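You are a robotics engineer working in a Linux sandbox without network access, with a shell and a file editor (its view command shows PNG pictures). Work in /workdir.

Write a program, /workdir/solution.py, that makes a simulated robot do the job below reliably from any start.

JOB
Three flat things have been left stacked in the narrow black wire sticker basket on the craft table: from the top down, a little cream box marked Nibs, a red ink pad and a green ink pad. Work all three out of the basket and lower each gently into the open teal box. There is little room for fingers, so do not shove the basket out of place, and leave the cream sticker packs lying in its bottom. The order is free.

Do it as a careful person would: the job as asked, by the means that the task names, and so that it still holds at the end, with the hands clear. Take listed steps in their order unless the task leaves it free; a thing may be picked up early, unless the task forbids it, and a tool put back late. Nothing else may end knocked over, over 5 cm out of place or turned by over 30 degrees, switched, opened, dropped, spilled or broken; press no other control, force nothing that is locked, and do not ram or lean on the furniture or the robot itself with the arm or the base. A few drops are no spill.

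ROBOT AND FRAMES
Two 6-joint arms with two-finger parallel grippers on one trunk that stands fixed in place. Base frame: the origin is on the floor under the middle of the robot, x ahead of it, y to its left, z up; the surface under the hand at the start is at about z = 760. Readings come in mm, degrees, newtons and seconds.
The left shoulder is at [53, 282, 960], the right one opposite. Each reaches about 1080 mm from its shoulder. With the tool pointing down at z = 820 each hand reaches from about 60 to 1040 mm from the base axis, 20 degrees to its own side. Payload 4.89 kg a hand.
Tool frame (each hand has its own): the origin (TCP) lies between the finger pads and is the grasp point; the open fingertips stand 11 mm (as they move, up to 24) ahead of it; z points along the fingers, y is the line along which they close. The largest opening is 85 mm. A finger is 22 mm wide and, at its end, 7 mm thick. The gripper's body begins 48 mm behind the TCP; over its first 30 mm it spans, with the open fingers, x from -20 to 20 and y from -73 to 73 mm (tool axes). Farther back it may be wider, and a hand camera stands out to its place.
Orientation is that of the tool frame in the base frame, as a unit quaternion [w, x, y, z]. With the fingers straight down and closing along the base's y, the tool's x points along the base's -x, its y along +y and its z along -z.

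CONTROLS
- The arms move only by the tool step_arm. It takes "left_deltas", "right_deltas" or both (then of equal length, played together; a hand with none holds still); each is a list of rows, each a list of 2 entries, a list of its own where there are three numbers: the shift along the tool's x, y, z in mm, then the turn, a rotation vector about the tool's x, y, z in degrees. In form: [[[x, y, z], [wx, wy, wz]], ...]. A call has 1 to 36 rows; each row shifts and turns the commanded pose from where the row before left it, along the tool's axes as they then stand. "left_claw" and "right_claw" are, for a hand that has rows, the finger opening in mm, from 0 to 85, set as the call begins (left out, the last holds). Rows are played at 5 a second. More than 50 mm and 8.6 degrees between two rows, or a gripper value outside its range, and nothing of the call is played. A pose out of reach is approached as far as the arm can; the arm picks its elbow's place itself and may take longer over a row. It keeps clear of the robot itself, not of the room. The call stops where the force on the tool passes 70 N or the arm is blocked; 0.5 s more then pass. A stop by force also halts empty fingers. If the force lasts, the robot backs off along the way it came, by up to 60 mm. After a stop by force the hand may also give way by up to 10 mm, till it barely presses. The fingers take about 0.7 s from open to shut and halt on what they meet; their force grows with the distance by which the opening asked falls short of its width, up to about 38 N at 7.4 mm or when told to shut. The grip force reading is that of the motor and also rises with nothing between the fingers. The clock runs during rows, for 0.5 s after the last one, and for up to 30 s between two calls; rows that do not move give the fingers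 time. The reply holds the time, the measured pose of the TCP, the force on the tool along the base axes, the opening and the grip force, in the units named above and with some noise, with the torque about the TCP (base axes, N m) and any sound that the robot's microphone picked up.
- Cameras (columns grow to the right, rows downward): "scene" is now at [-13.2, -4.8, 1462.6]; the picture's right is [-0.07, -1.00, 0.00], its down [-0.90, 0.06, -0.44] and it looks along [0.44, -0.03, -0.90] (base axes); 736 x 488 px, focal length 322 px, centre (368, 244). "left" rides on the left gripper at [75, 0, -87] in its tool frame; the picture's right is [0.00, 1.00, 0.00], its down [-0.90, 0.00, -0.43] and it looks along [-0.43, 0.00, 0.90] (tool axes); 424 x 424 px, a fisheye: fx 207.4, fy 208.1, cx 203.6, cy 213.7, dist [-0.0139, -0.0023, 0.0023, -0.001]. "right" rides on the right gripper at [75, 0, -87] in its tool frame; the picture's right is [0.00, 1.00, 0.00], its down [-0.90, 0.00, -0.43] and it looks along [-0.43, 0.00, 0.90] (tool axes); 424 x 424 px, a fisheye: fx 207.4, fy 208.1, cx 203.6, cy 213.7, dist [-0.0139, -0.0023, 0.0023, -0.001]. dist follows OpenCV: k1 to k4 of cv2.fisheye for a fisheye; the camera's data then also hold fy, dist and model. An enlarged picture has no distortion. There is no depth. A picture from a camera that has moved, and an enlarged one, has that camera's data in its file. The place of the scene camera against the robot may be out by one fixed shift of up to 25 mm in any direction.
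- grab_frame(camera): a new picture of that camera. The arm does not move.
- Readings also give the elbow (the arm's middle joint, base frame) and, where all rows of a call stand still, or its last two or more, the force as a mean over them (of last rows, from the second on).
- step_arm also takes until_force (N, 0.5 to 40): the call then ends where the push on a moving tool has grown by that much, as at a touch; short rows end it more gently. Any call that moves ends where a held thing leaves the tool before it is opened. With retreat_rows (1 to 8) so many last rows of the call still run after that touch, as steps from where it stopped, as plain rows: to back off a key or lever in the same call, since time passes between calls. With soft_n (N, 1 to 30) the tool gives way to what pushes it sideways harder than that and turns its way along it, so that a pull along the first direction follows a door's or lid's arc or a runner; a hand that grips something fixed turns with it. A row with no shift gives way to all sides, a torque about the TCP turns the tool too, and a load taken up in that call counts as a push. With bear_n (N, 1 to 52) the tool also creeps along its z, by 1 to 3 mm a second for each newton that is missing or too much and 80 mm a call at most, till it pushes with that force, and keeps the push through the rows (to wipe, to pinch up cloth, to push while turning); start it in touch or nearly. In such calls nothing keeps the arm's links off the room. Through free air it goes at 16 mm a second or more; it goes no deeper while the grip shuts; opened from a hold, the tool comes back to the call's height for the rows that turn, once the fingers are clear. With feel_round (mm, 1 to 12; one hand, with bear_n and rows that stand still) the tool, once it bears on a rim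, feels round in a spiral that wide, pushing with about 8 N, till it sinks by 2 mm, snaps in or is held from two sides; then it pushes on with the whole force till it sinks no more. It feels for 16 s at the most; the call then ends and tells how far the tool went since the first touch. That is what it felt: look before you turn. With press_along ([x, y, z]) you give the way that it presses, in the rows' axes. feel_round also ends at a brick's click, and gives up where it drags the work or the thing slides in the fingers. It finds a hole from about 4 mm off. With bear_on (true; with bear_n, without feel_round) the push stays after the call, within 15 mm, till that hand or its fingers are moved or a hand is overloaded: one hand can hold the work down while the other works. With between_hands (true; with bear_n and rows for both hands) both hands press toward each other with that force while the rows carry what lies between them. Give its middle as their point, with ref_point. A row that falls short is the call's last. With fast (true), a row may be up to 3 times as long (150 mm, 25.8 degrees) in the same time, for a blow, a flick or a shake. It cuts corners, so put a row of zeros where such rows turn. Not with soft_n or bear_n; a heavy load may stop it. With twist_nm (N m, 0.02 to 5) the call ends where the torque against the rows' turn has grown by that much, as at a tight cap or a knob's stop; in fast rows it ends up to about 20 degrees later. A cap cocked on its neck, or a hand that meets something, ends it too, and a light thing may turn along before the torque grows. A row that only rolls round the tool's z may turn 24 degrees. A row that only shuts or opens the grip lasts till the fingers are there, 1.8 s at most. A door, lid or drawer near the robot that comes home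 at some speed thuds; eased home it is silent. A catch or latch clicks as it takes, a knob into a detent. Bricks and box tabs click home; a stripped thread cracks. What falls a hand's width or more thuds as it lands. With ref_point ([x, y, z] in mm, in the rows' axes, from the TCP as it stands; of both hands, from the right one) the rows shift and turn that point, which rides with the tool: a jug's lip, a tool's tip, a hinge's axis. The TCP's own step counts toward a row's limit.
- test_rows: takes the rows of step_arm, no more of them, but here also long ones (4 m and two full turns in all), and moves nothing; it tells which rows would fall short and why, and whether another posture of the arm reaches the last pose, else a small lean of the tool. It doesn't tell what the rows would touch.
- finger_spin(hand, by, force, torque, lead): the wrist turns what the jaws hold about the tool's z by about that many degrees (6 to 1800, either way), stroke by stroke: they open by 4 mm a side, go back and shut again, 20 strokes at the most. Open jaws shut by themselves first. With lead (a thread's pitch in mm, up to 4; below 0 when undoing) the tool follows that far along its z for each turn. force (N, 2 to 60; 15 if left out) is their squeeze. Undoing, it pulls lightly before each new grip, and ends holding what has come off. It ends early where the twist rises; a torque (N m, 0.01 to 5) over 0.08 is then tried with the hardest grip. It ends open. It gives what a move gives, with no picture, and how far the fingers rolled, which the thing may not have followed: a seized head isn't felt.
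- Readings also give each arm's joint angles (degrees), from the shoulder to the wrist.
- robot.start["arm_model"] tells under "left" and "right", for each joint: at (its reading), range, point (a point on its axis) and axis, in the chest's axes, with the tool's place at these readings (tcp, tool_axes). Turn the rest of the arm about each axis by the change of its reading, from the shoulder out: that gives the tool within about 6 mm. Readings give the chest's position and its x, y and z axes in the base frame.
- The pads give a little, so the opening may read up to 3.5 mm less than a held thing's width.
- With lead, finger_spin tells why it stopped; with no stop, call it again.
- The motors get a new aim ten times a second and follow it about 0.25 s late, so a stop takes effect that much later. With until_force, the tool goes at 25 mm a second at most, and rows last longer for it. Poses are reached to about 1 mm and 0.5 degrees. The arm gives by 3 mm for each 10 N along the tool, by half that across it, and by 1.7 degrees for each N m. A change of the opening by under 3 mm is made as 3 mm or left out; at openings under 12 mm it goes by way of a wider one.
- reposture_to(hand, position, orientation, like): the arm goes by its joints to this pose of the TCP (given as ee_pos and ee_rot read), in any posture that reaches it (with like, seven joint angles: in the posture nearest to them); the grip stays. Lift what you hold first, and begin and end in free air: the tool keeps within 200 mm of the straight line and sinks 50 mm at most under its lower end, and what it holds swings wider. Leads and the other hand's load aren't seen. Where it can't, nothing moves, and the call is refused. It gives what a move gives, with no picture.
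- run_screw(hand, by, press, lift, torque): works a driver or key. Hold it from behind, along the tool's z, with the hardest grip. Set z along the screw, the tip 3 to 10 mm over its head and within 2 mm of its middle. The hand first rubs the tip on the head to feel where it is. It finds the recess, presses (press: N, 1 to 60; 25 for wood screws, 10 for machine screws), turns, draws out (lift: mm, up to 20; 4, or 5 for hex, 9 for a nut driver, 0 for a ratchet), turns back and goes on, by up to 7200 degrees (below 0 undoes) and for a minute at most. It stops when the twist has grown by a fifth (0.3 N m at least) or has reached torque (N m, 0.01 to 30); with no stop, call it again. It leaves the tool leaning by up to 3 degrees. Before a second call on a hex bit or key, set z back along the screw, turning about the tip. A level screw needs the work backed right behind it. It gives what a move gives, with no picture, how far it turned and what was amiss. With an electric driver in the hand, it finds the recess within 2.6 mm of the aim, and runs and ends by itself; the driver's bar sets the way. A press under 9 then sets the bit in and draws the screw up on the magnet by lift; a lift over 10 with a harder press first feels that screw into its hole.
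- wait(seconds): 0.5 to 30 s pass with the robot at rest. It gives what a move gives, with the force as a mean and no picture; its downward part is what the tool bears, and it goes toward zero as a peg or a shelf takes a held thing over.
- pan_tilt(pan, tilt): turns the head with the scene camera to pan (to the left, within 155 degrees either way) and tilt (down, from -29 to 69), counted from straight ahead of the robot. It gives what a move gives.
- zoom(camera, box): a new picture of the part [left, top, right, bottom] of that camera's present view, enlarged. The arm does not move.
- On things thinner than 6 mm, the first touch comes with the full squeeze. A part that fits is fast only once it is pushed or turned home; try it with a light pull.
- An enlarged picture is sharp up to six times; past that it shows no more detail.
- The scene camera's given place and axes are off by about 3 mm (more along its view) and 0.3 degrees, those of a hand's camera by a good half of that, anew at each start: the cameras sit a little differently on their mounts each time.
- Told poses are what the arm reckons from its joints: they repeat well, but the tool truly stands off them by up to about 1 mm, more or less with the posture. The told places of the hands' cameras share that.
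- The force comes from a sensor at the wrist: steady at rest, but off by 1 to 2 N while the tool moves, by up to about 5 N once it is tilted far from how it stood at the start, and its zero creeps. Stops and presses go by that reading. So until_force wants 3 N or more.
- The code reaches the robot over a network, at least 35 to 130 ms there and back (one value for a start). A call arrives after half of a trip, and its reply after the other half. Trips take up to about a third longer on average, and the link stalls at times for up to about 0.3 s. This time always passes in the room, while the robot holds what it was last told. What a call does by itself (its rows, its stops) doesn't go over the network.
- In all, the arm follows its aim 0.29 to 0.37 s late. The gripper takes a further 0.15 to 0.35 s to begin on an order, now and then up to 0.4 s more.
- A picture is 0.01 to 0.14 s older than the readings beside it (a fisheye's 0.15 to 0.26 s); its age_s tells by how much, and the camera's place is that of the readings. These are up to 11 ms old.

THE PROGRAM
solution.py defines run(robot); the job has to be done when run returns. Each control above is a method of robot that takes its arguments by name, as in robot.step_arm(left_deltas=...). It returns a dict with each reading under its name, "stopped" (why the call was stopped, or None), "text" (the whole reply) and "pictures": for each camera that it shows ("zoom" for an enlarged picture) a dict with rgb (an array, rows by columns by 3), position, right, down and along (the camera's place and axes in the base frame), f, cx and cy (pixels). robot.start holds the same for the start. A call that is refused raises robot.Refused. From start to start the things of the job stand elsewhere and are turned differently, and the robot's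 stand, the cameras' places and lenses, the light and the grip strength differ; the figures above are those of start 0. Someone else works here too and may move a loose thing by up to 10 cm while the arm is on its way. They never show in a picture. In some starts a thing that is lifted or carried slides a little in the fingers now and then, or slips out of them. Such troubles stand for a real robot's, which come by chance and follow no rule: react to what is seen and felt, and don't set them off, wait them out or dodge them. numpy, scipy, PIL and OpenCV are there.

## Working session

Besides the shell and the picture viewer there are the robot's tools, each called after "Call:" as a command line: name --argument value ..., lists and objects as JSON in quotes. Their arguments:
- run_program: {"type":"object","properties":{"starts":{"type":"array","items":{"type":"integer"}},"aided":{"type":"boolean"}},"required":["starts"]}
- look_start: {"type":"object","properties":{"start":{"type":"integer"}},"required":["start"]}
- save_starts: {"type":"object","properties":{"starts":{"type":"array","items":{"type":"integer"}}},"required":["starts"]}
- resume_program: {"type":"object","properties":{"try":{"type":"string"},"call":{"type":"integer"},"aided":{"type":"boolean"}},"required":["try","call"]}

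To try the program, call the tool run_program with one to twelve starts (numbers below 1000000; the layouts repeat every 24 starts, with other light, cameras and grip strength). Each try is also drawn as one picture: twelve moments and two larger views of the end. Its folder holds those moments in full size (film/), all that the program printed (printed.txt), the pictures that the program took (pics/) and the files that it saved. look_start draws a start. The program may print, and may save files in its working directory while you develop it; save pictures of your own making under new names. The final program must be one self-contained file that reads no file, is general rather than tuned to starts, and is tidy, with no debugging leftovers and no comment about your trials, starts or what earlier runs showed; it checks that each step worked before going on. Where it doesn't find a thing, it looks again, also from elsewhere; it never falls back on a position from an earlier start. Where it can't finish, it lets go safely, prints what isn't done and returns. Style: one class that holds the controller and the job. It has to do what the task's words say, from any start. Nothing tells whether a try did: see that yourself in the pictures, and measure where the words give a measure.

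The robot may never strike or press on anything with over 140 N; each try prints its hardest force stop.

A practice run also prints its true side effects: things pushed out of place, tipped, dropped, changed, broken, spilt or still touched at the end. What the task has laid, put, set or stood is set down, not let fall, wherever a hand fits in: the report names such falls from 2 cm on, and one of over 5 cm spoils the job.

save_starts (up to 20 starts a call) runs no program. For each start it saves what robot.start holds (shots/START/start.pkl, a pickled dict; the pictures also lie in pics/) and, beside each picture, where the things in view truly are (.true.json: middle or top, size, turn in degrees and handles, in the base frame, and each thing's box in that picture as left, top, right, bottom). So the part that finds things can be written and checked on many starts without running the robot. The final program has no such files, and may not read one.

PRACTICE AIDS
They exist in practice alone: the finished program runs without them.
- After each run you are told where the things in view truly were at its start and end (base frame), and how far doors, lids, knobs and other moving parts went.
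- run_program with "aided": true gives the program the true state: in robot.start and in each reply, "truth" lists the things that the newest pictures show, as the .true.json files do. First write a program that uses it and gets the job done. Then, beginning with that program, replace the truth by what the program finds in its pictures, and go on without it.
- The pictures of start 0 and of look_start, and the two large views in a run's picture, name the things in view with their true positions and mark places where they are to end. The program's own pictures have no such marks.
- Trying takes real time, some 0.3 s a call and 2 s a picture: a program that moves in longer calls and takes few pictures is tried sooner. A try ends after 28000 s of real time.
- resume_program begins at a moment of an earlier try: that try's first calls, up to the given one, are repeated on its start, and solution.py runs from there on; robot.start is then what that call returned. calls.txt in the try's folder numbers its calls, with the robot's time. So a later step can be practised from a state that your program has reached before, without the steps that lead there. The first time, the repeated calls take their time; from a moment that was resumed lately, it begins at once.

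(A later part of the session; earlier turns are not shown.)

Call:
run_program --starts '[216,217,218,219,220,221,222,223,224,225,226,227]'

```text
start 216: the program ran to its end; ended at 133 s after 96 calls; force stops 0; side effects: none; picture: runs/054_start216/film.png
truly, at the start (base frame, mm): tin of nibs middle [370.0, 180.0, 830.0], turned 90.0 degrees; open gift box middle [449.0, -156.0, 800.0], turned 177.0 degrees; red ink pad middle [370.0, 180.0, 814.0], turned -180.0 degrees; green ink pad middle [370.0, 180.0, 799.0], turned -180.0 degrees; corner rounder lever middle [404.0, -354.0, 1082.0], turned to -0.0 degrees (shut 0.0, open 82.0); sage notebook middle [620.0, 179.0, 864.0], turned 128.0 degrees; sage notebook middle [610.0, 171.0, 864.0], turned 128.0 degrees; sage notebook middle [600.0, 164.0, 864.0], turned 128.0 degrees; corner rounder ram middle [422.0, -400.0, 987.0], slid to -0.0 (shut 0.0, open 70.0); thick notebook middle [655.0, 15.0, 877.0], turned 100.0 degrees; box of push pins middle [510.0, 210.0, 787.0], turned 95.0 degrees; wire easel middle [611.0, 172.0, 825.0], turned 128.0 degrees; corner rounder die middle [422.0, -400.0, 872.0], slid to -0.0 (shut 0.0, open 34.0); corner rounder middle [419.0, -400.0, 869.0], turned 90.0 degrees; floral planner middle [808.0, 386.0, 650.0], turned 174.0 degrees; floral planner middle [806.0, 367.0, 650.0], turned 174.0 degrees
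truly, at the end (base frame, mm): tin of nibs middle [449.0, -154.0, 772.0], turned 13.0 degrees; open gift box middle [449.0, -156.0, 800.0], turned 177.0 degrees; red ink pad middle [450.0, -157.0, 787.0], turned 103.0 degrees; green ink pad middle [451.0, -158.0, 802.0], turned 103.0 degrees; thick notebook middle [655.0, 15.0, 877.0], turned 100.0 degrees; corner rounder lever middle [404.0, -354.0, 1082.0], turned to -0.0 degrees (shut 0.0, open 82.0); corner rounder ram middle [422.0, -400.0, 987.0], slid to -0.0 (shut 0.0, open 70.0); sage notebook middle [600.0, 164.0, 864.0], turned 128.0 degrees; corner rounder die middle [422.0, -400.0, 872.0], slid to -0.0 (shut 0.0, open 34.0); eyelet setter lever middle [394.0, -584.0, 1068.0], turned to -0.0 degrees (shut 0.0, open 82.0); sage notebook middle [610.0, 171.0, 864.0], turned 128.0 degrees; sage notebook middle [620.0, 179.0, 864.0], turned 128.0 degrees; wire basket middle [375.0, 175.0, 795.0], turned 90.0 degrees; sticker pack middle [376.0, 176.0, 785.0], turned 90.0 degrees; corner rounder middle [419.0, -400.0, 869.0], turned 90.0 degrees; sticker pack middle [375.0, 176.0, 771.0], turned 88.0 degrees
truly, parts that move: corner rounder lever turns from 0 (shut) to 82 (open) degrees: -0 at the start, -0 to -0 on the way, -0 at the end; corner rounder ram slides from 0 (shut) to 70 (open) mm: -0 at the start, -0 to -0 on the way, -0 at the end; corner rounder die slides from 0 (shut) to 34 (open) mm: -0 at the start, -0 to -0 on the way, -0 at the end; eyelet setter lever turns from 0 (shut) to 82 (open) degrees: -0 at the start, -0 to -0 on the way, -0 at the end; eyelet setter ram slides from 0 (shut) to 70 (open) mm: -0 at the start, -0 to -0 on the way, -0 at the end; eyelet setter die slides from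 0 (shut) to 34 (open) mm: -0 at the start, -0 to -0 on the way, -0 at the end
All three things lie in the teal box.

start 217: the program ran to its end; ended at 139 s after 95 calls; force stops 0; side effects: none; picture: runs/054_start217/film.png
truly, at the start (base frame, mm): tin of nibs middle [370.0, 130.0, 830.0], turned 90.0 degrees; open gift box middle [422.0, -86.0, 800.0], turned -94.0 degrees; red ink pad middle [370.0, 130.0, 814.0], turned -180.0 degrees; green ink pad middle [370.0, 130.0, 799.0], turned -180.0 degrees; corner rounder lever middle [404.0, -404.0, 1082.0], turned to -0.0 degrees (shut 0.0, open 82.0); corner rounder ram middle [422.0, -450.0, 987.0], slid to -0.0 (shut 0.0, open 70.0); thick notebook middle [655.0, -35.0, 877.0], turned 100.0 degrees; sage notebook middle [620.0, 129.0, 864.0], turned 128.0 degrees; sage notebook middle [610.0, 121.0, 864.0], turned 128.0 degrees; sage notebook middle [600.0, 114.0, 864.0], turned 128.0 degrees; corner rounder die middle [422.0, -450.0, 872.0], slid to -0.0 (shut 0.0, open 34.0); box of push pins middle [510.0, 160.0, 787.0], turned 95.0 degrees; corner rounder middle [419.0, -450.0, 869.0], turned 90.0 degrees
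truly, at the end (base frame, mm): tin of nibs middle [423.0, -88.0, 772.0], turned 13.0 degrees; open gift box middle [422.0, -86.0, 800.0], turned -94.0 degrees; red ink pad middle [422.0, -87.0, 787.0], turned 102.0 degrees; green ink pad middle [421.0, -85.0, 802.0], turned 102.0 degrees; thick notebook middle [655.0, -35.0, 877.0], turned 100.0 degrees; sage notebook middle [600.0, 114.0, 864.0], turned 128.0 degrees; wire basket middle [375.0, 126.0, 795.0], turned 90.0 degrees; sticker pack middle [375.0, 125.0, 785.0], turned 90.0 degrees; sage notebook middle [610.0, 121.0, 864.0], turned 128.0 degrees; sticker pack middle [375.0, 126.0, 771.0], turned 88.0 degrees; sage notebook middle [620.0, 129.0, 864.0], turned 128.0 degrees; corner rounder lever middle [404.0, -404.0, 1082.0], turned to -0.0 degrees (shut 0.0, open 82.0); box of push pins middle [510.0, 160.0, 787.0], turned 95.0 degrees; wire easel middle [611.0, 122.0, 825.0], turned 128.0 degrees; corner rounder ram middle [422.0, -450.0, 987.0], slid to -0.0 (shut 0.0, open 70.0); eyelet setter lever middle [394.0, -634.0, 1068.0], turned to -0.0 degrees (shut 0.0, open 82.0)
truly, parts that move: corner rounder lever turns from 0 (shut) to 82 (open) degrees: -0 at the start, -0 to -0 on the way, -0 at the end; corner rounder ram slides from 0 (shut) to 70 (open) mm: -0 at the start, -0 to -0 on the way, -0 at the end; corner rounder die slides from 0 (shut) to 34 (open) mm: -0 at the start, -0 to -0 on the way, -0 at the end; eyelet setter lever turns from 0 (shut) to 82 (open) degrees: -0 at the start, -0 to -0 on the way, -0 at the end; eyelet setter ram slides from 0 (shut) to 70 (open) mm: -0 at the start, -0 to -0 on the way, -0 at the end
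All three things lie in the teal box.

start 218: the program ran to its end; ended at 134 s after 93 calls; force stops 0; side effects: none; picture: runs/054_start218/film.png
truly, at the start (base frame, mm): tin of nibs middle [370.0, 180.0, 830.0], turned 90.0 degrees; open gift box middle [459.0, -132.0, 800.0], turned 170.0 degrees; red ink pad middle [370.0, 180.0, 814.0], turned -180.0 degrees; green ink pad middle [370.0, 180.0, 799.0], turned -180.0 degrees; thick notebook middle [655.0, 15.0, 877.0], turned 100.0 degrees; corner rounder lever middle [404.0, -354.0, 1082.0], turned to -0.0 degrees (shut 0.0, open 82.0); corner rounder ram middle [422.0, -400.0, 987.0], slid to -0.0 (shut 0.0, open 70.0); sage notebook middle [600.0, 164.0, 864.0], turned 128.0 degrees; sage notebook middle [610.0, 171.0, 864.0], turned 128.0 degrees; sage notebook middle [620.0, 179.0, 864.0], turned 128.0 degrees; corner rounder die middle [422.0, -400.0, 872.0], slid to -0.0 (shut 0.0, open 34.0); wire easel middle [611.0, 172.0, 825.0], turned 128.0 degrees; corner rounder middle [419.0, -400.0, 869.0], turned 90.0 degrees; box of push pins middle [510.0, 210.0, 787.0], turned 95.0 degrees; memo pad middle [750.0, -340.0, 764.0], turned 86.0 degrees; wire basket middle [375.0, 175.0, 795.0], turned 90.0 degrees
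truly, at the end (base frame, mm): tin of nibs middle [460.0, -133.0, 772.0], turned 15.0 degrees; open gift box middle [459.0, -132.0, 800.0], turned 170.0 degrees; red ink pad middle [458.0, -134.0, 787.0], turned 105.0 degrees; green ink pad middle [460.0, -132.0, 802.0], turned 106.0 degrees; thick notebook middle [655.0, 15.0, 877.0], turned 100.0 degrees; corner rounder lever middle [404.0, -354.0, 1082.0], turned to -0.0 degrees (shut 0.0, open 82.0); sage notebook middle [600.0, 164.0, 864.0], turned 128.0 degrees; sage notebook middle [610.0, 171.0, 864.0], turned 128.0 degrees; corner rounder ram middle [422.0, -400.0, 987.0], slid to -0.0 (shut 0.0, open 70.0); sage notebook middle [620.0, 179.0, 864.0], turned 128.0 degrees; eyelet setter lever middle [394.0, -584.0, 1068.0], turned to -0.0 degrees (shut 0.0, open 82.0); wire basket middle [375.0, 175.0, 795.0], turned 90.0 degrees; sticker pack middle [375.0, 177.0, 785.0], turned 90.0 degrees; sticker pack middle [375.0, 177.0, 771.0], turned 87.0 degrees; corner rounder die middle [422.0, -400.0, 872.0], slid to -0.0 (shut 0.0, open 34.0); box of push pins middle [510.0, 210.0, 787.0], turned 95.0 degrees
truly, parts that move: corner rounder lever turns from 0 (shut) to 82 (open) degrees: -0 at the start, -0 to -0 on the way, -0 at the end; corner rounder ram slides from 0 (shut) to 70 (open) mm: -0 at the start, -0 to -0 on the way, -0 at the end; corner rounder die slides from 0 (shut) to 34 (open) mm: -0 at the start, -0 to -0 on the way, -0 at the end; eyelet setter lever turns from 0 (shut) to 82 (open) degrees: -0 at the start, -0 to -0 on the way, -0 at the end; eyelet setter ram slides from 0 (shut) to 70 (open) mm: -0 at the start, -0 to -0 on the way, -0 at the end
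All three things lie in the teal box.

start 219: the program ran to its end; ended at 136 s after 95 calls; force stops 0; side effects: none; picture: runs/054_start219/film.png
truly, at the start (base frame, mm): tin of nibs middle [320.0, 130.0, 830.0], turned 90.0 degrees; open gift box middle [412.0, -163.0, 800.0], turned 90.0 degrees; red ink pad middle [320.0, 130.0, 814.0], turned -180.0 degrees; green ink pad middle [320.0, 130.0, 799.0], turned -180.0 degrees; corner rounder lever middle [354.0, -404.0, 1082.0], turned to -0.0 degrees (shut 0.0, open 82.0); corner rounder ram middle [372.0, -450.0, 987.0], slid to -0.0 (shut 0.0, open 70.0); thick notebook middle [605.0, -35.0, 877.0], turned 100.0 degrees; sage notebook middle [570.0, 129.0, 864.0], turned 128.0 degrees; sage notebook middle [560.0, 121.0, 864.0], turned 128.0 degrees; sage notebook middle [550.0, 114.0, 864.0], turned 128.0 degrees; corner rounder die middle [372.0, -450.0, 872.0], slid to -0.0 (shut 0.0, open 34.0); box of push pins middle [460.0, 160.0, 787.0], turned 95.0 degrees; wire easel middle [561.0, 122.0, 825.0], turned 128.0 degrees; corner rounder middle [369.0, -450.0, 869.0], turned 90.0 degrees; memo pad middle [700.0, -390.0, 764.0], turned 86.0 degrees; wire basket middle [325.0, 125.0, 795.0], turned 90.0 degrees
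truly, at the end (base frame, mm): tin of nibs middle [414.0, -161.0, 772.0], turned 17.0 degrees; open gift box middle [412.0, -163.0, 800.0], turned 90.0 degrees; red ink pad middle [413.0, -162.0, 787.0], turned 107.0 degrees; green ink pad middle [412.0, -161.0, 802.0], turned 107.0 degrees; thick notebook middle [605.0, -35.0, 877.0], turned 100.0 degrees; sage notebook middle [550.0, 114.0, 864.0], turned 128.0 degrees; sage notebook middle [560.0, 121.0, 864.0], turned 128.0 degrees; sage notebook middle [570.0, 129.0, 864.0], turned 128.0 degrees; corner rounder lever middle [354.0, -404.0, 1082.0], turned to -0.0 degrees (shut 0.0, open 82.0); wire basket middle [325.0, 131.0, 795.0], turned 90.0 degrees; sticker pack middle [326.0, 134.0, 785.0], turned 90.0 degrees; box of push pins middle [460.0, 160.0, 787.0], turned 95.0 degrees; sticker pack middle [325.0, 134.0, 771.0], turned 88.0 degrees; wire easel middle [561.0, 122.0, 825.0], turned 128.0 degrees; corner rounder ram middle [372.0, -450.0, 987.0], slid to -0.0 (shut 0.0, open 70.0); corner rounder die middle [372.0, -450.0, 872.0], slid to -0.0 (shut 0.0, open 34.0)
truly, parts that move: corner rounder lever turns from 0 (shut) to 82 (open) degrees: -0 at the start, -0 to -0 on the way, -0 at the end; corner rounder ram slides from 0 (shut) to 70 (open) mm: -0 at the start, -0 to -0 on the way, -0 at the end; corner rounder die slides from 0 (shut) to 34 (open) mm: -0 at the start, -0 to -0 on the way, -0 at the end; eyelet setter lever turns from 0 (shut) to 82 (open) degrees: -0 at the start, -0 to -0 on the way, -0 at the end
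All three things lie in the teal box.

start 220: the program ran to its end; ended at 163 s after 113 calls; force stops 0; side effects: none; picture: runs/054_start220/film.png
truly, at the start (base frame, mm): tin of nibs middle [370.0, 80.0, 830.0], turned 90.0 degrees; open gift box middle [393.0, -173.0, 800.0], turned -68.0 degrees; red ink pad middle [370.0, 80.0, 814.0], turned -180.0 degrees; green ink pad middle [370.0, 80.0, 799.0], turned -180.0 degrees; corner rounder lever middle [404.0, -454.0, 1082.0], turned to -0.0 degrees (shut 0.0, open 82.0); corner rounder ram middle [422.0, -500.0, 987.0], slid to -0.0 (shut 0.0, open 70.0); sage notebook middle [620.0, 79.0, 864.0], turned 128.0 degrees; sage notebook middle [610.0, 71.0, 864.0], turned 128.0 degrees; sage notebook middle [600.0, 64.0, 864.0], turned 128.0 degrees; corner rounder die middle [423.0, -500.0, 872.0], slid to -0.0 (shut 0.0, open 34.0); thick notebook middle [655.0, -85.0, 877.0], turned 100.0 degrees; memo pad middle [750.0, -440.0, 764.0], turned 86.0 degrees; corner rounder middle [419.0, -500.0, 869.0], turned 90.0 degrees; box of push pins middle [510.0, 110.0, 787.0], turned 95.0 degrees; wire easel middle [610.0, 72.0, 825.0], turned 128.0 degrees; wooden gift tag middle [620.0, -580.0, 762.0], turned 90.0 degrees
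truly, at the end (base frame, mm): tin of nibs middle [394.0, -171.0, 772.0], turned 4.0 degrees; open gift box middle [393.0, -173.0, 800.0], turned -68.0 degrees; red ink pad middle [393.0, -171.0, 787.0], turned 94.0 degrees; green ink pad middle [393.0, -171.0, 802.0], turned 94.0 degrees; wire basket middle [375.0, 74.0, 795.0], turned 90.0 degrees; sticker pack middle [375.0, 75.0, 785.0], turned 90.0 degrees; thick notebook middle [655.0, -85.0, 877.0], turned 100.0 degrees; corner rounder lever middle [404.0, -454.0, 1082.0], turned to -0.0 degrees (shut 0.0, open 82.0); sticker pack middle [375.0, 75.0, 771.0], turned 88.0 degrees; sage notebook middle [600.0, 64.0, 864.0], turned 128.0 degrees; sage notebook middle [610.0, 71.0, 864.0], turned 128.0 degrees; sage notebook middle [620.0, 79.0, 864.0], turned 128.0 degrees; box of push pins middle [510.0, 110.0, 787.0], turned 95.0 degrees; corner rounder ram middle [422.0, -500.0, 987.0], slid to -0.0 (shut 0.0, open 70.0); wire easel middle [610.0, 72.0, 825.0], turned 128.0 degrees; eyelet setter lever middle [395.0, -684.0, 1068.0], turned to -0.0 degrees (shut 0.0, open 82.0)
truly, parts that move: corner rounder lever turns from 0 (shut) to 82 (open) degrees: -0 at the start, -0 to -0 on the way, -0 at the end; corner rounder ram slides from 0 (shut) to 70 (open) mm: -0 at the start, -0 to -0 on the way, -0 at the end; corner rounder die slides from 0 (shut) to 34 (open) mm: -0 at the start, -0 to -0 on the way, -0 at the end; eyelet setter lever turns from 0 (shut) to 82 (open) degrees: -0 at the start, -0 to -0 on the way, -0 at the end
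red ink pad: it slipped from the fingers; looking again
All three things lie in the teal box.

start 221: the program ran to its end; ended at 163 s after 112 calls; force stops 0; side effects: none; picture: runs/054_start221/film.png
truly, at the start (base frame, mm): tin of nibs middle [320.0, 130.0, 830.0], turned 90.0 degrees; open gift box middle [350.0, -90.0, 800.0], turned 30.0 degrees; red ink pad middle [320.0, 130.0, 814.0], turned -180.0 degrees; green ink pad middle [320.0, 130.0, 799.0], turned -180.0 degrees; thick notebook middle [605.0, -35.0, 877.0], turned 100.0 degrees; sage notebook middle [550.0, 114.0, 864.0], turned 128.0 degrees; sage notebook middle [560.0, 121.0, 864.0], turned 128.0 degrees; sage notebook middle [570.0, 129.0, 864.0], turned 128.0 degrees; corner rounder lever middle [354.0, -404.0, 1082.0], turned to -0.0 degrees (shut 0.0, open 82.0); wire easel middle [561.0, 122.0, 825.0], turned 128.0 degrees; corner rounder ram middle [372.0, -450.0, 987.0], slid to -0.0 (shut 0.0, open 70.0); box of push pins middle [460.0, 160.0, 787.0], turned 95.0 degrees; corner rounder die middle [372.0, -450.0, 872.0], slid to -0.0 (shut 0.0, open 34.0); wire basket middle [325.0, 125.0, 795.0], turned 90.0 degrees; sticker pack middle [325.0, 125.0, 785.0], turned 90.0 degrees; memo pad middle [700.0, -390.0, 764.0], turned 86.0 degrees
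truly, at the end (base frame, mm): tin of nibs middle [346.0, -91.0, 772.0], turned 6.0 degrees; open gift box middle [350.0, -90.0, 800.0], turned 30.0 degrees; red ink pad middle [350.0, -92.0, 787.0], turned 96.0 degrees; green ink pad middle [349.0, -92.0, 802.0], turned 96.0 degrees; wire basket middle [325.0, 125.0, 795.0], turned 90.0 degrees; sticker pack middle [325.0, 124.0, 785.0], turned 90.0 degrees; sticker pack middle [325.0, 124.0, 771.0], turned 88.0 degrees; sage notebook middle [550.0, 114.0, 864.0], turned 128.0 degrees; thick notebook middle [605.0, -35.0, 877.0], turned 100.0 degrees; sage notebook middle [560.0, 121.0, 864.0], turned 128.0 degrees; sage notebook middle [570.0, 129.0, 864.0], turned 128.0 degrees; box of push pins middle [460.0, 160.0, 787.0], turned 95.0 degrees; corner rounder lever middle [354.0, -404.0, 1082.0], turned to -0.0 degrees (shut 0.0, open 82.0); wire easel middle [561.0, 122.0, 825.0], turned 128.0 degrees; corner rounder ram middle [372.0, -450.0, 987.0], slid to -0.0 (shut 0.0, open 70.0); eyelet setter lever middle [344.0, -634.0, 1068.0], turned to -0.0 degrees (shut 0.0, open 82.0)
truly, parts that move: corner rounder lever turns from 0 (shut) to 82 (open) degrees: -0 at the start, -0 to -0 on the way, -0 at the end; corner rounder ram slides from 0 (shut) to 70 (open) mm: -0 at the start, -0 to -0 on the way, -0 at the end; corner rounder die slides from 0 (shut) to 34 (open) mm: -0 at the start, -0 to -0 on the way, -0 at the end; eyelet setter lever turns from 0 (shut) to 82 (open) degrees: -0 at the start, -0 to -0 on the way, -0 at the end
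green ink pad: it slipped from the fingers; looking again
All three things lie in the teal box.

start 222: the program ran to its end; ended at 131 s after 93 calls; force stops 0; side effects: none; picture: runs/054_start222/film.png
truly, at the start (base frame, mm): tin of nibs middle [320.0, 130.0, 830.0], turned 90.0 degrees; open gift box middle [452.0, -147.0, 800.0], turned 16.0 degrees; red ink pad middle [320.0, 130.0, 814.0], turned -180.0 degrees; green ink pad middle [320.0, 130.0, 799.0], turned -180.0 degrees; thick notebook middle [605.0, -35.0, 877.0], turned 100.0 degrees; corner rounder lever middle [354.0, -404.0, 1082.0], turned to -0.0 degrees (shut 0.0, open 82.0); sage notebook middle [570.0, 129.0, 864.0], turned 128.0 degrees; sage notebook middle [560.0, 121.0, 864.0], turned 128.0 degrees; sage notebook middle [550.0, 114.0, 864.0], turned 128.0 degrees; corner rounder ram middle [372.0, -450.0, 987.0], slid to -0.0 (shut 0.0, open 70.0); box of push pins middle [460.0, 160.0, 787.0], turned 95.0 degrees; wire easel middle [561.0, 122.0, 825.0], turned 128.0 degrees; corner rounder die middle [372.0, -450.0, 872.0], slid to -0.0 (shut 0.0, open 34.0)
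truly, at the end (base frame, mm): tin of nibs middle [452.0, -147.0, 772.0], turned 25.0 degrees; open gift box middle [452.0, -147.0, 800.0], turned 16.0 degrees; red ink pad middle [453.0, -148.0, 787.0], turned 115.0 degrees; green ink pad middle [452.0, -148.0, 802.0], turned 115.0 degrees; thick notebook middle [605.0, -35.0, 877.0], turned 100.0 degrees; sage notebook middle [550.0, 114.0, 864.0], turned 128.0 degrees; sage notebook middle [560.0, 121.0, 864.0], turned 128.0 degrees; sage notebook middle [570.0, 129.0, 864.0], turned 128.0 degrees; wire easel middle [561.0, 122.0, 825.0], turned 128.0 degrees; box of push pins middle [460.0, 160.0, 787.0], turned 95.0 degrees; wire basket middle [325.0, 126.0, 795.0], turned 90.0 degrees; sticker pack middle [325.0, 127.0, 785.0], turned 90.0 degrees; corner rounder lever middle [354.0, -404.0, 1082.0], turned to -0.0 degrees (shut 0.0, open 82.0); sticker pack middle [325.0, 127.0, 771.0], turned 87.0 degrees; corner rounder ram middle [372.0, -450.0, 987.0], slid to -0.0 (shut 0.0, open 70.0); corner rounder die middle [372.0, -450.0, 872.0], slid to -0.0 (shut 0.0, open 34.0)
truly, parts that move: corner rounder lever turns from 0 (shut) to 82 (open) degrees: -0 at the start, -0 to -0 on the way, -0 at the end; corner rounder ram slides from 0 (shut) to 70 (open) mm: -0 at the start, -0 to -0 on the way, -0 at the end; corner rounder die slides from 0 (shut) to 34 (open) mm: -0 at the start, -0 to -0 on the way, -0 at the end; eyelet setter lever turns from 0 (shut) to 82 (open) degrees: -0 at the start, -0 to -0 on the way, -0 at the end
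All three things lie in the teal box.

start 223: the program ran to its end; ended at 139 s after 95 calls; force stops 0; side effects: none; picture: runs/054_start223/film.png
truly, at the start (base frame, mm): tin of nibs middle [320.0, 130.0, 830.0], turned 90.0 degrees; open gift box middle [422.0, -175.0, 800.0], turned -145.0 degrees; red ink pad middle [320.0, 130.0, 814.0], turned -180.0 degrees; green ink pad middle [320.0, 130.0, 799.0], turned -180.0 degrees; sage notebook middle [570.0, 129.0, 864.0], turned 128.0 degrees; sage notebook middle [560.0, 121.0, 864.0], turned 128.0 degrees; sage notebook middle [550.0, 114.0, 864.0], turned 128.0 degrees; corner rounder lever middle [354.0, -404.0, 1082.0], turned to -0.0 degrees (shut 0.0, open 82.0); corner rounder ram middle [372.0, -450.0, 987.0], slid to -0.0 (shut 0.0, open 70.0); box of push pins middle [460.0, 160.0, 787.0], turned 95.0 degrees; wire easel middle [561.0, 122.0, 825.0], turned 128.0 degrees; thick notebook middle [605.0, -35.0, 877.0], turned 100.0 degrees; corner rounder die middle [372.0, -450.0, 872.0], slid to -0.0 (shut 0.0, open 34.0); wire basket middle [325.0, 125.0, 795.0], turned 90.0 degrees; sticker pack middle [325.0, 125.0, 785.0], turned 90.0 degrees; sticker pack middle [325.0, 125.0, 771.0], turned 88.0 degrees
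truly, at the end (base frame, mm): tin of nibs middle [419.0, -179.0, 772.0], turned 17.0 degrees; open gift box middle [422.0, -175.0, 800.0], turned -145.0 degrees; red ink pad middle [421.0, -177.0, 787.0], turned 108.0 degrees; green ink pad middle [422.0, -177.0, 802.0], turned 108.0 degrees; thick notebook middle [605.0, -35.0, 877.0], turned 100.0 degrees; sage notebook middle [550.0, 114.0, 864.0], turned 128.0 degrees; corner rounder lever middle [354.0, -404.0, 1082.0], turned to -0.0 degrees (shut 0.0, open 82.0); sage notebook middle [560.0, 121.0, 864.0], turned 128.0 degrees; sage notebook middle [570.0, 129.0, 864.0], turned 128.0 degrees; corner rounder ram middle [372.0, -450.0, 987.0], slid to -0.0 (shut 0.0, open 70.0); wire basket middle [325.0, 126.0, 795.0], turned 90.0 degrees; sticker pack middle [325.0, 127.0, 785.0], turned 90.0 degrees; sticker pack middle [325.0, 127.0, 771.0], turned 87.0 degrees; box of push pins middle [460.0, 160.0, 787.0], turned 95.0 degrees; wire easel middle [561.0, 122.0, 825.0], turned 128.0 degrees; corner rounder die middle [372.0, -450.0, 872.0], slid to -0.0 (shut 0.0, open 34.0)
truly, parts that move: corner rounder lever turns from 0 (shut) to 82 (open) degrees: -0 at the start, -0 to -0 on the way, -0 at the end; corner rounder ram slides from 0 (shut) to 70 (open) mm: -0 at the start, -0 to -0 on the way, -0 at the end; corner rounder die slides from 0 (shut) to 34 (open) mm: -0 at the start, -0 to -0 on the way, -0 at the end; eyelet setter lever turns from 0 (shut) to 82 (open) degrees: -0 at the start, -0 to -0 on the way, -0 at the end
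All three things lie in the teal box.

start 224: the program ran to its end; ended at 135 s after 94 calls; force stops 0; side effects: none; picture: runs/054_start224/film.png
truly, at the start (base frame, mm): tin of nibs middle [320.0, 130.0, 830.0], turned 90.0 degrees; open gift box middle [437.0, -229.0, 800.0], turned -119.0 degrees; red ink pad middle [320.0, 130.0, 814.0], turned -180.0 degrees; green ink pad middle [320.0, 130.0, 799.0], turned -180.0 degrees; corner rounder lever middle [354.0, -404.0, 1082.0], turned to -0.0 degrees (shut 0.0, open 82.0); sage notebook middle [570.0, 129.0, 864.0], turned 128.0 degrees; sage notebook middle [560.0, 121.0, 864.0], turned 128.0 degrees; sage notebook middle [550.0, 114.0, 864.0], turned 128.0 degrees; corner rounder ram middle [372.0, -450.0, 987.0], slid to -0.0 (shut 0.0, open 70.0); box of push pins middle [460.0, 160.0, 787.0], turned 95.0 degrees; wire easel middle [561.0, 122.0, 825.0], turned 128.0 degrees; thick notebook middle [605.0, -35.0, 877.0], turned 100.0 degrees; wire basket middle [325.0, 125.0, 795.0], turned 90.0 degrees; sticker pack middle [325.0, 125.0, 785.0], turned 90.0 degrees; corner rounder die middle [372.0, -450.0, 872.0], slid to -0.0 (shut 0.0, open 34.0); sticker pack middle [325.0, 125.0, 771.0], turned 88.0 degrees
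truly, at the end (base frame, mm): tin of nibs middle [433.0, -232.0, 772.0], turned 17.0 degrees; open gift box middle [437.0, -229.0, 800.0], turned -119.0 degrees; red ink pad middle [438.0, -230.0, 787.0], turned 108.0 degrees; green ink pad middle [438.0, -229.0, 802.0], turned 107.0 degrees; thick notebook middle [605.0, -35.0, 877.0], turned 100.0 degrees; corner rounder lever middle [354.0, -404.0, 1082.0], turned to -0.0 degrees (shut 0.0, open 82.0); corner rounder ram middle [372.0, -450.0, 987.0], slid to -0.0 (shut 0.0, open 70.0); corner rounder die middle [372.0, -450.0, 872.0], slid to -0.0 (shut 0.0, open 34.0); sage notebook middle [550.0, 114.0, 864.0], turned 128.0 degrees; sage notebook middle [560.0, 121.0, 864.0], turned 128.0 degrees; corner rounder middle [369.0, -450.0, 869.0], turned 90.0 degrees; sage notebook middle [570.0, 129.0, 864.0], turned 128.0 degrees; wire basket middle [325.0, 125.0, 795.0], turned 90.0 degrees; sticker pack middle [326.0, 126.0, 785.0], turned 90.0 degrees; wire easel middle [561.0, 122.0, 825.0], turned 128.0 degrees; sticker pack middle [325.0, 125.0, 771.0], turned 88.0 degrees
truly, parts that move: corner rounder lever turns from 0 (shut) to 82 (open) degrees: -0 at the start, -0 to -0 on the way, -0 at the end; corner rounder ram slides from 0 (shut) to 70 (open) mm: -0 at the start, -0 to -0 on the way, -0 at the end; corner rounder die slides from 0 (shut) to 34 (open) mm: -0 at the start, -0 to -0 on the way, -0 at the end; eyelet setter lever turns from 0 (shut) to 82 (open) degrees: -0 at the start, -0 to -0 on the way, -0 at the end; eyelet setter die slides from 0 (shut) to 34 (open) mm: -0 at the start, -0 to -0 on the way, -0 at the end; eyelet setter ram slides from 0 (shut) to 70 (open) mm: -0 at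 the start, -0 to -0 on the way, -0 at the end
All three things lie in the teal box.

start 225: the program ran to its end; ended at 139 s after 94 calls; force stops 0; side effects: none; picture: runs/054_start225/film.png
truly, at the start (base frame, mm): tin of nibs middle [320.0, 130.0, 830.0], turned 90.0 degrees; open gift box middle [403.0, -189.0, 800.0], turned -138.0 degrees; red ink pad middle [320.0, 130.0, 814.0], turned -180.0 degrees; green ink pad middle [320.0, 130.0, 799.0], turned -180.0 degrees; sage notebook middle [570.0, 129.0, 864.0], turned 128.0 degrees; sage notebook middle [560.0, 121.0, 864.0], turned 128.0 degrees; sage notebook middle [550.0, 114.0, 864.0], turned 128.0 degrees; corner rounder lever middle [354.0, -404.0, 1082.0], turned to -0.0 degrees (shut 0.0, open 82.0); wire easel middle [561.0, 122.0, 825.0], turned 128.0 degrees; corner rounder ram middle [372.0, -450.0, 987.0], slid to -0.0 (shut 0.0, open 70.0); thick notebook middle [605.0, -35.0, 877.0], turned 100.0 degrees; box of push pins middle [460.0, 160.0, 787.0], turned 95.0 degrees; memo pad middle [700.0, -390.0, 764.0], turned 86.0 degrees; corner rounder die middle [372.0, -450.0, 872.0], slid to -0.0 (shut 0.0, open 34.0); corner rounder middle [369.0, -450.0, 869.0], turned 90.0 degrees; memo pad middle [710.0, -500.0, 764.0], turned 89.0 degrees
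truly, at the end (base frame, mm): tin of nibs middle [405.0, -187.0, 772.0], turned 14.0 degrees; open gift box middle [403.0, -189.0, 800.0], turned -138.0 degrees; red ink pad middle [405.0, -189.0, 787.0], turned 104.0 degrees; green ink pad middle [402.0, -188.0, 802.0], turned 104.0 degrees; thick notebook middle [605.0, -35.0, 877.0], turned 100.0 degrees; corner rounder lever middle [354.0, -404.0, 1082.0], turned to -0.0 degrees (shut 0.0, open 82.0); sage notebook middle [550.0, 114.0, 864.0], turned 128.0 degrees; corner rounder ram middle [372.0, -450.0, 987.0], slid to -0.0 (shut 0.0, open 70.0); sage notebook middle [560.0, 121.0, 864.0], turned 128.0 degrees; sage notebook middle [570.0, 129.0, 864.0], turned 128.0 degrees; wire basket middle [325.0, 125.0, 795.0], turned 90.0 degrees; sticker pack middle [325.0, 125.0, 785.0], turned 90.0 degrees; corner rounder die middle [372.0, -450.0, 872.0], slid to -0.0 (shut 0.0, open 34.0); sticker pack middle [325.0, 125.0, 771.0], turned 88.0 degrees; box of push pins middle [460.0, 160.0, 787.0], turned 95.0 degrees; wire easel middle [561.0, 122.0, 825.0], turned 128.0 degrees
truly, parts that move: corner rounder lever turns from 0 (shut) to 82 (open) degrees: -0 at the start, -0 to -0 on the way, -0 at the end; corner rounder ram slides from 0 (shut) to 70 (open) mm: -0 at the start, -0 to -0 on the way, -0 at the end; corner rounder die slides from 0 (shut) to 34 (open) mm: -0 at the start, -0 to -0 on the way, -0 at the end; eyelet setter lever turns from 0 (shut) to 82 (open) degrees: -0 at the start, -0 to -0 on the way, -0 at the end
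All three things lie in the teal box.

start 226: the program ran to its end; ended at 129 s after 95 calls; force stops 0; side effects: none; picture: runs/054_start226/film.png
truly, at the start (base frame, mm): tin of nibs middle [320.0, 130.0, 830.0], turned 90.0 degrees; open gift box middle [402.0, -86.0, 800.0], turned 21.0 degrees; red ink pad middle [320.0, 130.0, 814.0], turned -180.0 degrees; green ink pad middle [320.0, 130.0, 799.0], turned -180.0 degrees; thick notebook middle [605.0, -35.0, 877.0], turned 100.0 degrees; sage notebook middle [570.0, 129.0, 864.0], turned 128.0 degrees; sage notebook middle [560.0, 121.0, 864.0], turned 128.0 degrees; sage notebook middle [550.0, 114.0, 864.0], turned 128.0 degrees; corner rounder lever middle [354.0, -404.0, 1082.0], turned to -0.0 degrees (shut 0.0, open 82.0); box of push pins middle [460.0, 160.0, 787.0], turned 95.0 degrees; wire easel middle [560.0, 122.0, 825.0], turned 128.0 degrees; corner rounder ram middle [372.0, -450.0, 987.0], slid to -0.0 (shut 0.0, open 70.0); wire basket middle [325.0, 125.0, 795.0], turned 90.0 degrees; sticker pack middle [325.0, 125.0, 785.0], turned 90.0 degrees; sticker pack middle [325.0, 125.0, 771.0], turned 88.0 degrees
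truly, at the end (base frame, mm): tin of nibs middle [402.0, -86.0, 772.0], turned 20.0 degrees; open gift box middle [402.0, -86.0, 800.0], turned 21.0 degrees; red ink pad middle [401.0, -88.0, 787.0], turned 110.0 degrees; green ink pad middle [400.0, -87.0, 802.0], turned 110.0 degrees; thick notebook middle [605.0, -35.0, 877.0], turned 100.0 degrees; sage notebook middle [550.0, 114.0, 864.0], turned 128.0 degrees; sage notebook middle [560.0, 121.0, 864.0], turned 128.0 degrees; sage notebook middle [570.0, 129.0, 864.0], turned 128.0 degrees; wire basket middle [325.0, 126.0, 795.0], turned 90.0 degrees; sticker pack middle [325.0, 129.0, 785.0], turned 90.0 degrees; sticker pack middle [325.0, 129.0, 771.0], turned 88.0 degrees; box of push pins middle [460.0, 160.0, 787.0], turned 95.0 degrees; wire easel middle [560.0, 122.0, 825.0], turned 128.0 degrees; corner rounder lever middle [354.0, -404.0, 1082.0], turned to -0.0 degrees (shut 0.0, open 82.0); corner rounder ram middle [372.0, -450.0, 987.0], slid to -0.0 (shut 0.0, open 70.0); eyelet setter lever middle [345.0, -634.0, 1068.0], turned to -0.0 degrees (shut 0.0, open 82.0)
truly, parts that move: corner rounder lever turns from 0 (shut) to 82 (open) degrees: -0 at the start, -0 to -0 on the way, -0 at the end; corner rounder ram slides from 0 (shut) to 70 (open) mm: -0 at the start, -0 to -0 on the way, -0 at the end; eyelet setter lever turns from 0 (shut) to 82 (open) degrees: -0 at the start, -0 to -0 on the way, -0 at the end; corner rounder die slides from 0 (shut) to 34 (open) mm: -0 at the start, -0 to -0 on the way, -0 at the end
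All three things lie in the teal box.

start 227: the program ran to its end; ended at 137 s after 94 calls; force stops 0; side effects: none; picture: runs/054_start227/film.png
truly, at the start (base frame, mm): tin of nibs middle [370.0, 130.0, 830.0], turned 90.0 degrees; open gift box middle [410.0, -109.0, 800.0], turned -98.0 degrees; red ink pad middle [370.0, 130.0, 814.0], turned -180.0 degrees; green ink pad middle [370.0, 130.0, 799.0], turned -180.0 degrees; thick notebook middle [655.0, -35.0, 877.0], turned 100.0 degrees; corner rounder lever middle [404.0, -404.0, 1082.0], turned to -0.0 degrees (shut 0.0, open 82.0); sage notebook middle [620.0, 129.0, 864.0], turned 128.0 degrees; sage notebook middle [610.0, 121.0, 864.0], turned 128.0 degrees; sage notebook middle [600.0, 114.0, 864.0], turned 128.0 degrees; corner rounder ram middle [422.0, -450.0, 987.0], slid to -0.0 (shut 0.0, open 70.0); box of push pins middle [510.0, 160.0, 787.0], turned 95.0 degrees; wire easel middle [611.0, 122.0, 825.0], turned 128.0 degrees; corner rounder die middle [422.0, -450.0, 872.0], slid to -0.0 (shut 0.0, open 34.0); wire basket middle [375.0, 125.0, 795.0], turned 90.0 degrees; sticker pack middle [375.0, 125.0, 785.0], turned 90.0 degrees; sticker pack middle [375.0, 125.0, 771.0], turned 88.0 degrees
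truly, at the end (base frame, mm): tin of nibs middle [408.0, -114.0, 772.0], turned 8.0 degrees; open gift box middle [410.0, -109.0, 800.0], turned -98.0 degrees; red ink pad middle [410.0, -112.0, 787.0], turned 98.0 degrees; green ink pad middle [410.0, -111.0, 802.0], turned 99.0 degrees; thick notebook middle [655.0, -35.0, 877.0], turned 100.0 degrees; wire basket middle [375.0, 125.0, 795.0], turned 90.0 degrees; sticker pack middle [375.0, 125.0, 785.0], turned 90.0 degrees; sage notebook middle [600.0, 114.0, 864.0], turned 128.0 degrees; sticker pack middle [375.0, 125.0, 771.0], turned 87.0 degrees; sage notebook middle [610.0, 121.0, 864.0], turned 128.0 degrees; corner rounder lever middle [404.0, -404.0, 1082.0], turned to -0.0 degrees (shut 0.0, open 82.0); sage notebook middle [620.0, 129.0, 864.0], turned 128.0 degrees; box of push pins middle [510.0, 160.0, 787.0], turned 95.0 degrees; corner rounder ram middle [422.0, -450.0, 987.0], slid to -0.0 (shut 0.0, open 70.0); wire easel middle [611.0, 122.0, 825.0], turned 128.0 degrees; eyelet setter lever middle [394.0, -634.0, 1068.0], turned to -0.0 degrees (shut 0.0, open 82.0)
truly, parts that move: corner rounder lever turns from 0 (shut) to 82 (open) degrees: -0 at the start, -0 to -0 on the way, -0 at the end; corner rounder ram slides from 0 (shut) to 70 (open) mm: -0 at the start, -0 to -0 on the way, -0 at the end; corner rounder die slides from 0 (shut) to 34 (open) mm: -0 at the start, -0 to -0 on the way, -0 at the end; eyelet setter lever turns from 0 (shut) to 82 (open) degrees: -0 at the start, -0 to -0 on the way, -0 at the end; eyelet setter ram slides from 0 (shut) to 70 (open) mm: -0 at the start, -0 to -0 on the way, -0 at the end
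All three things lie in the teal box.
```

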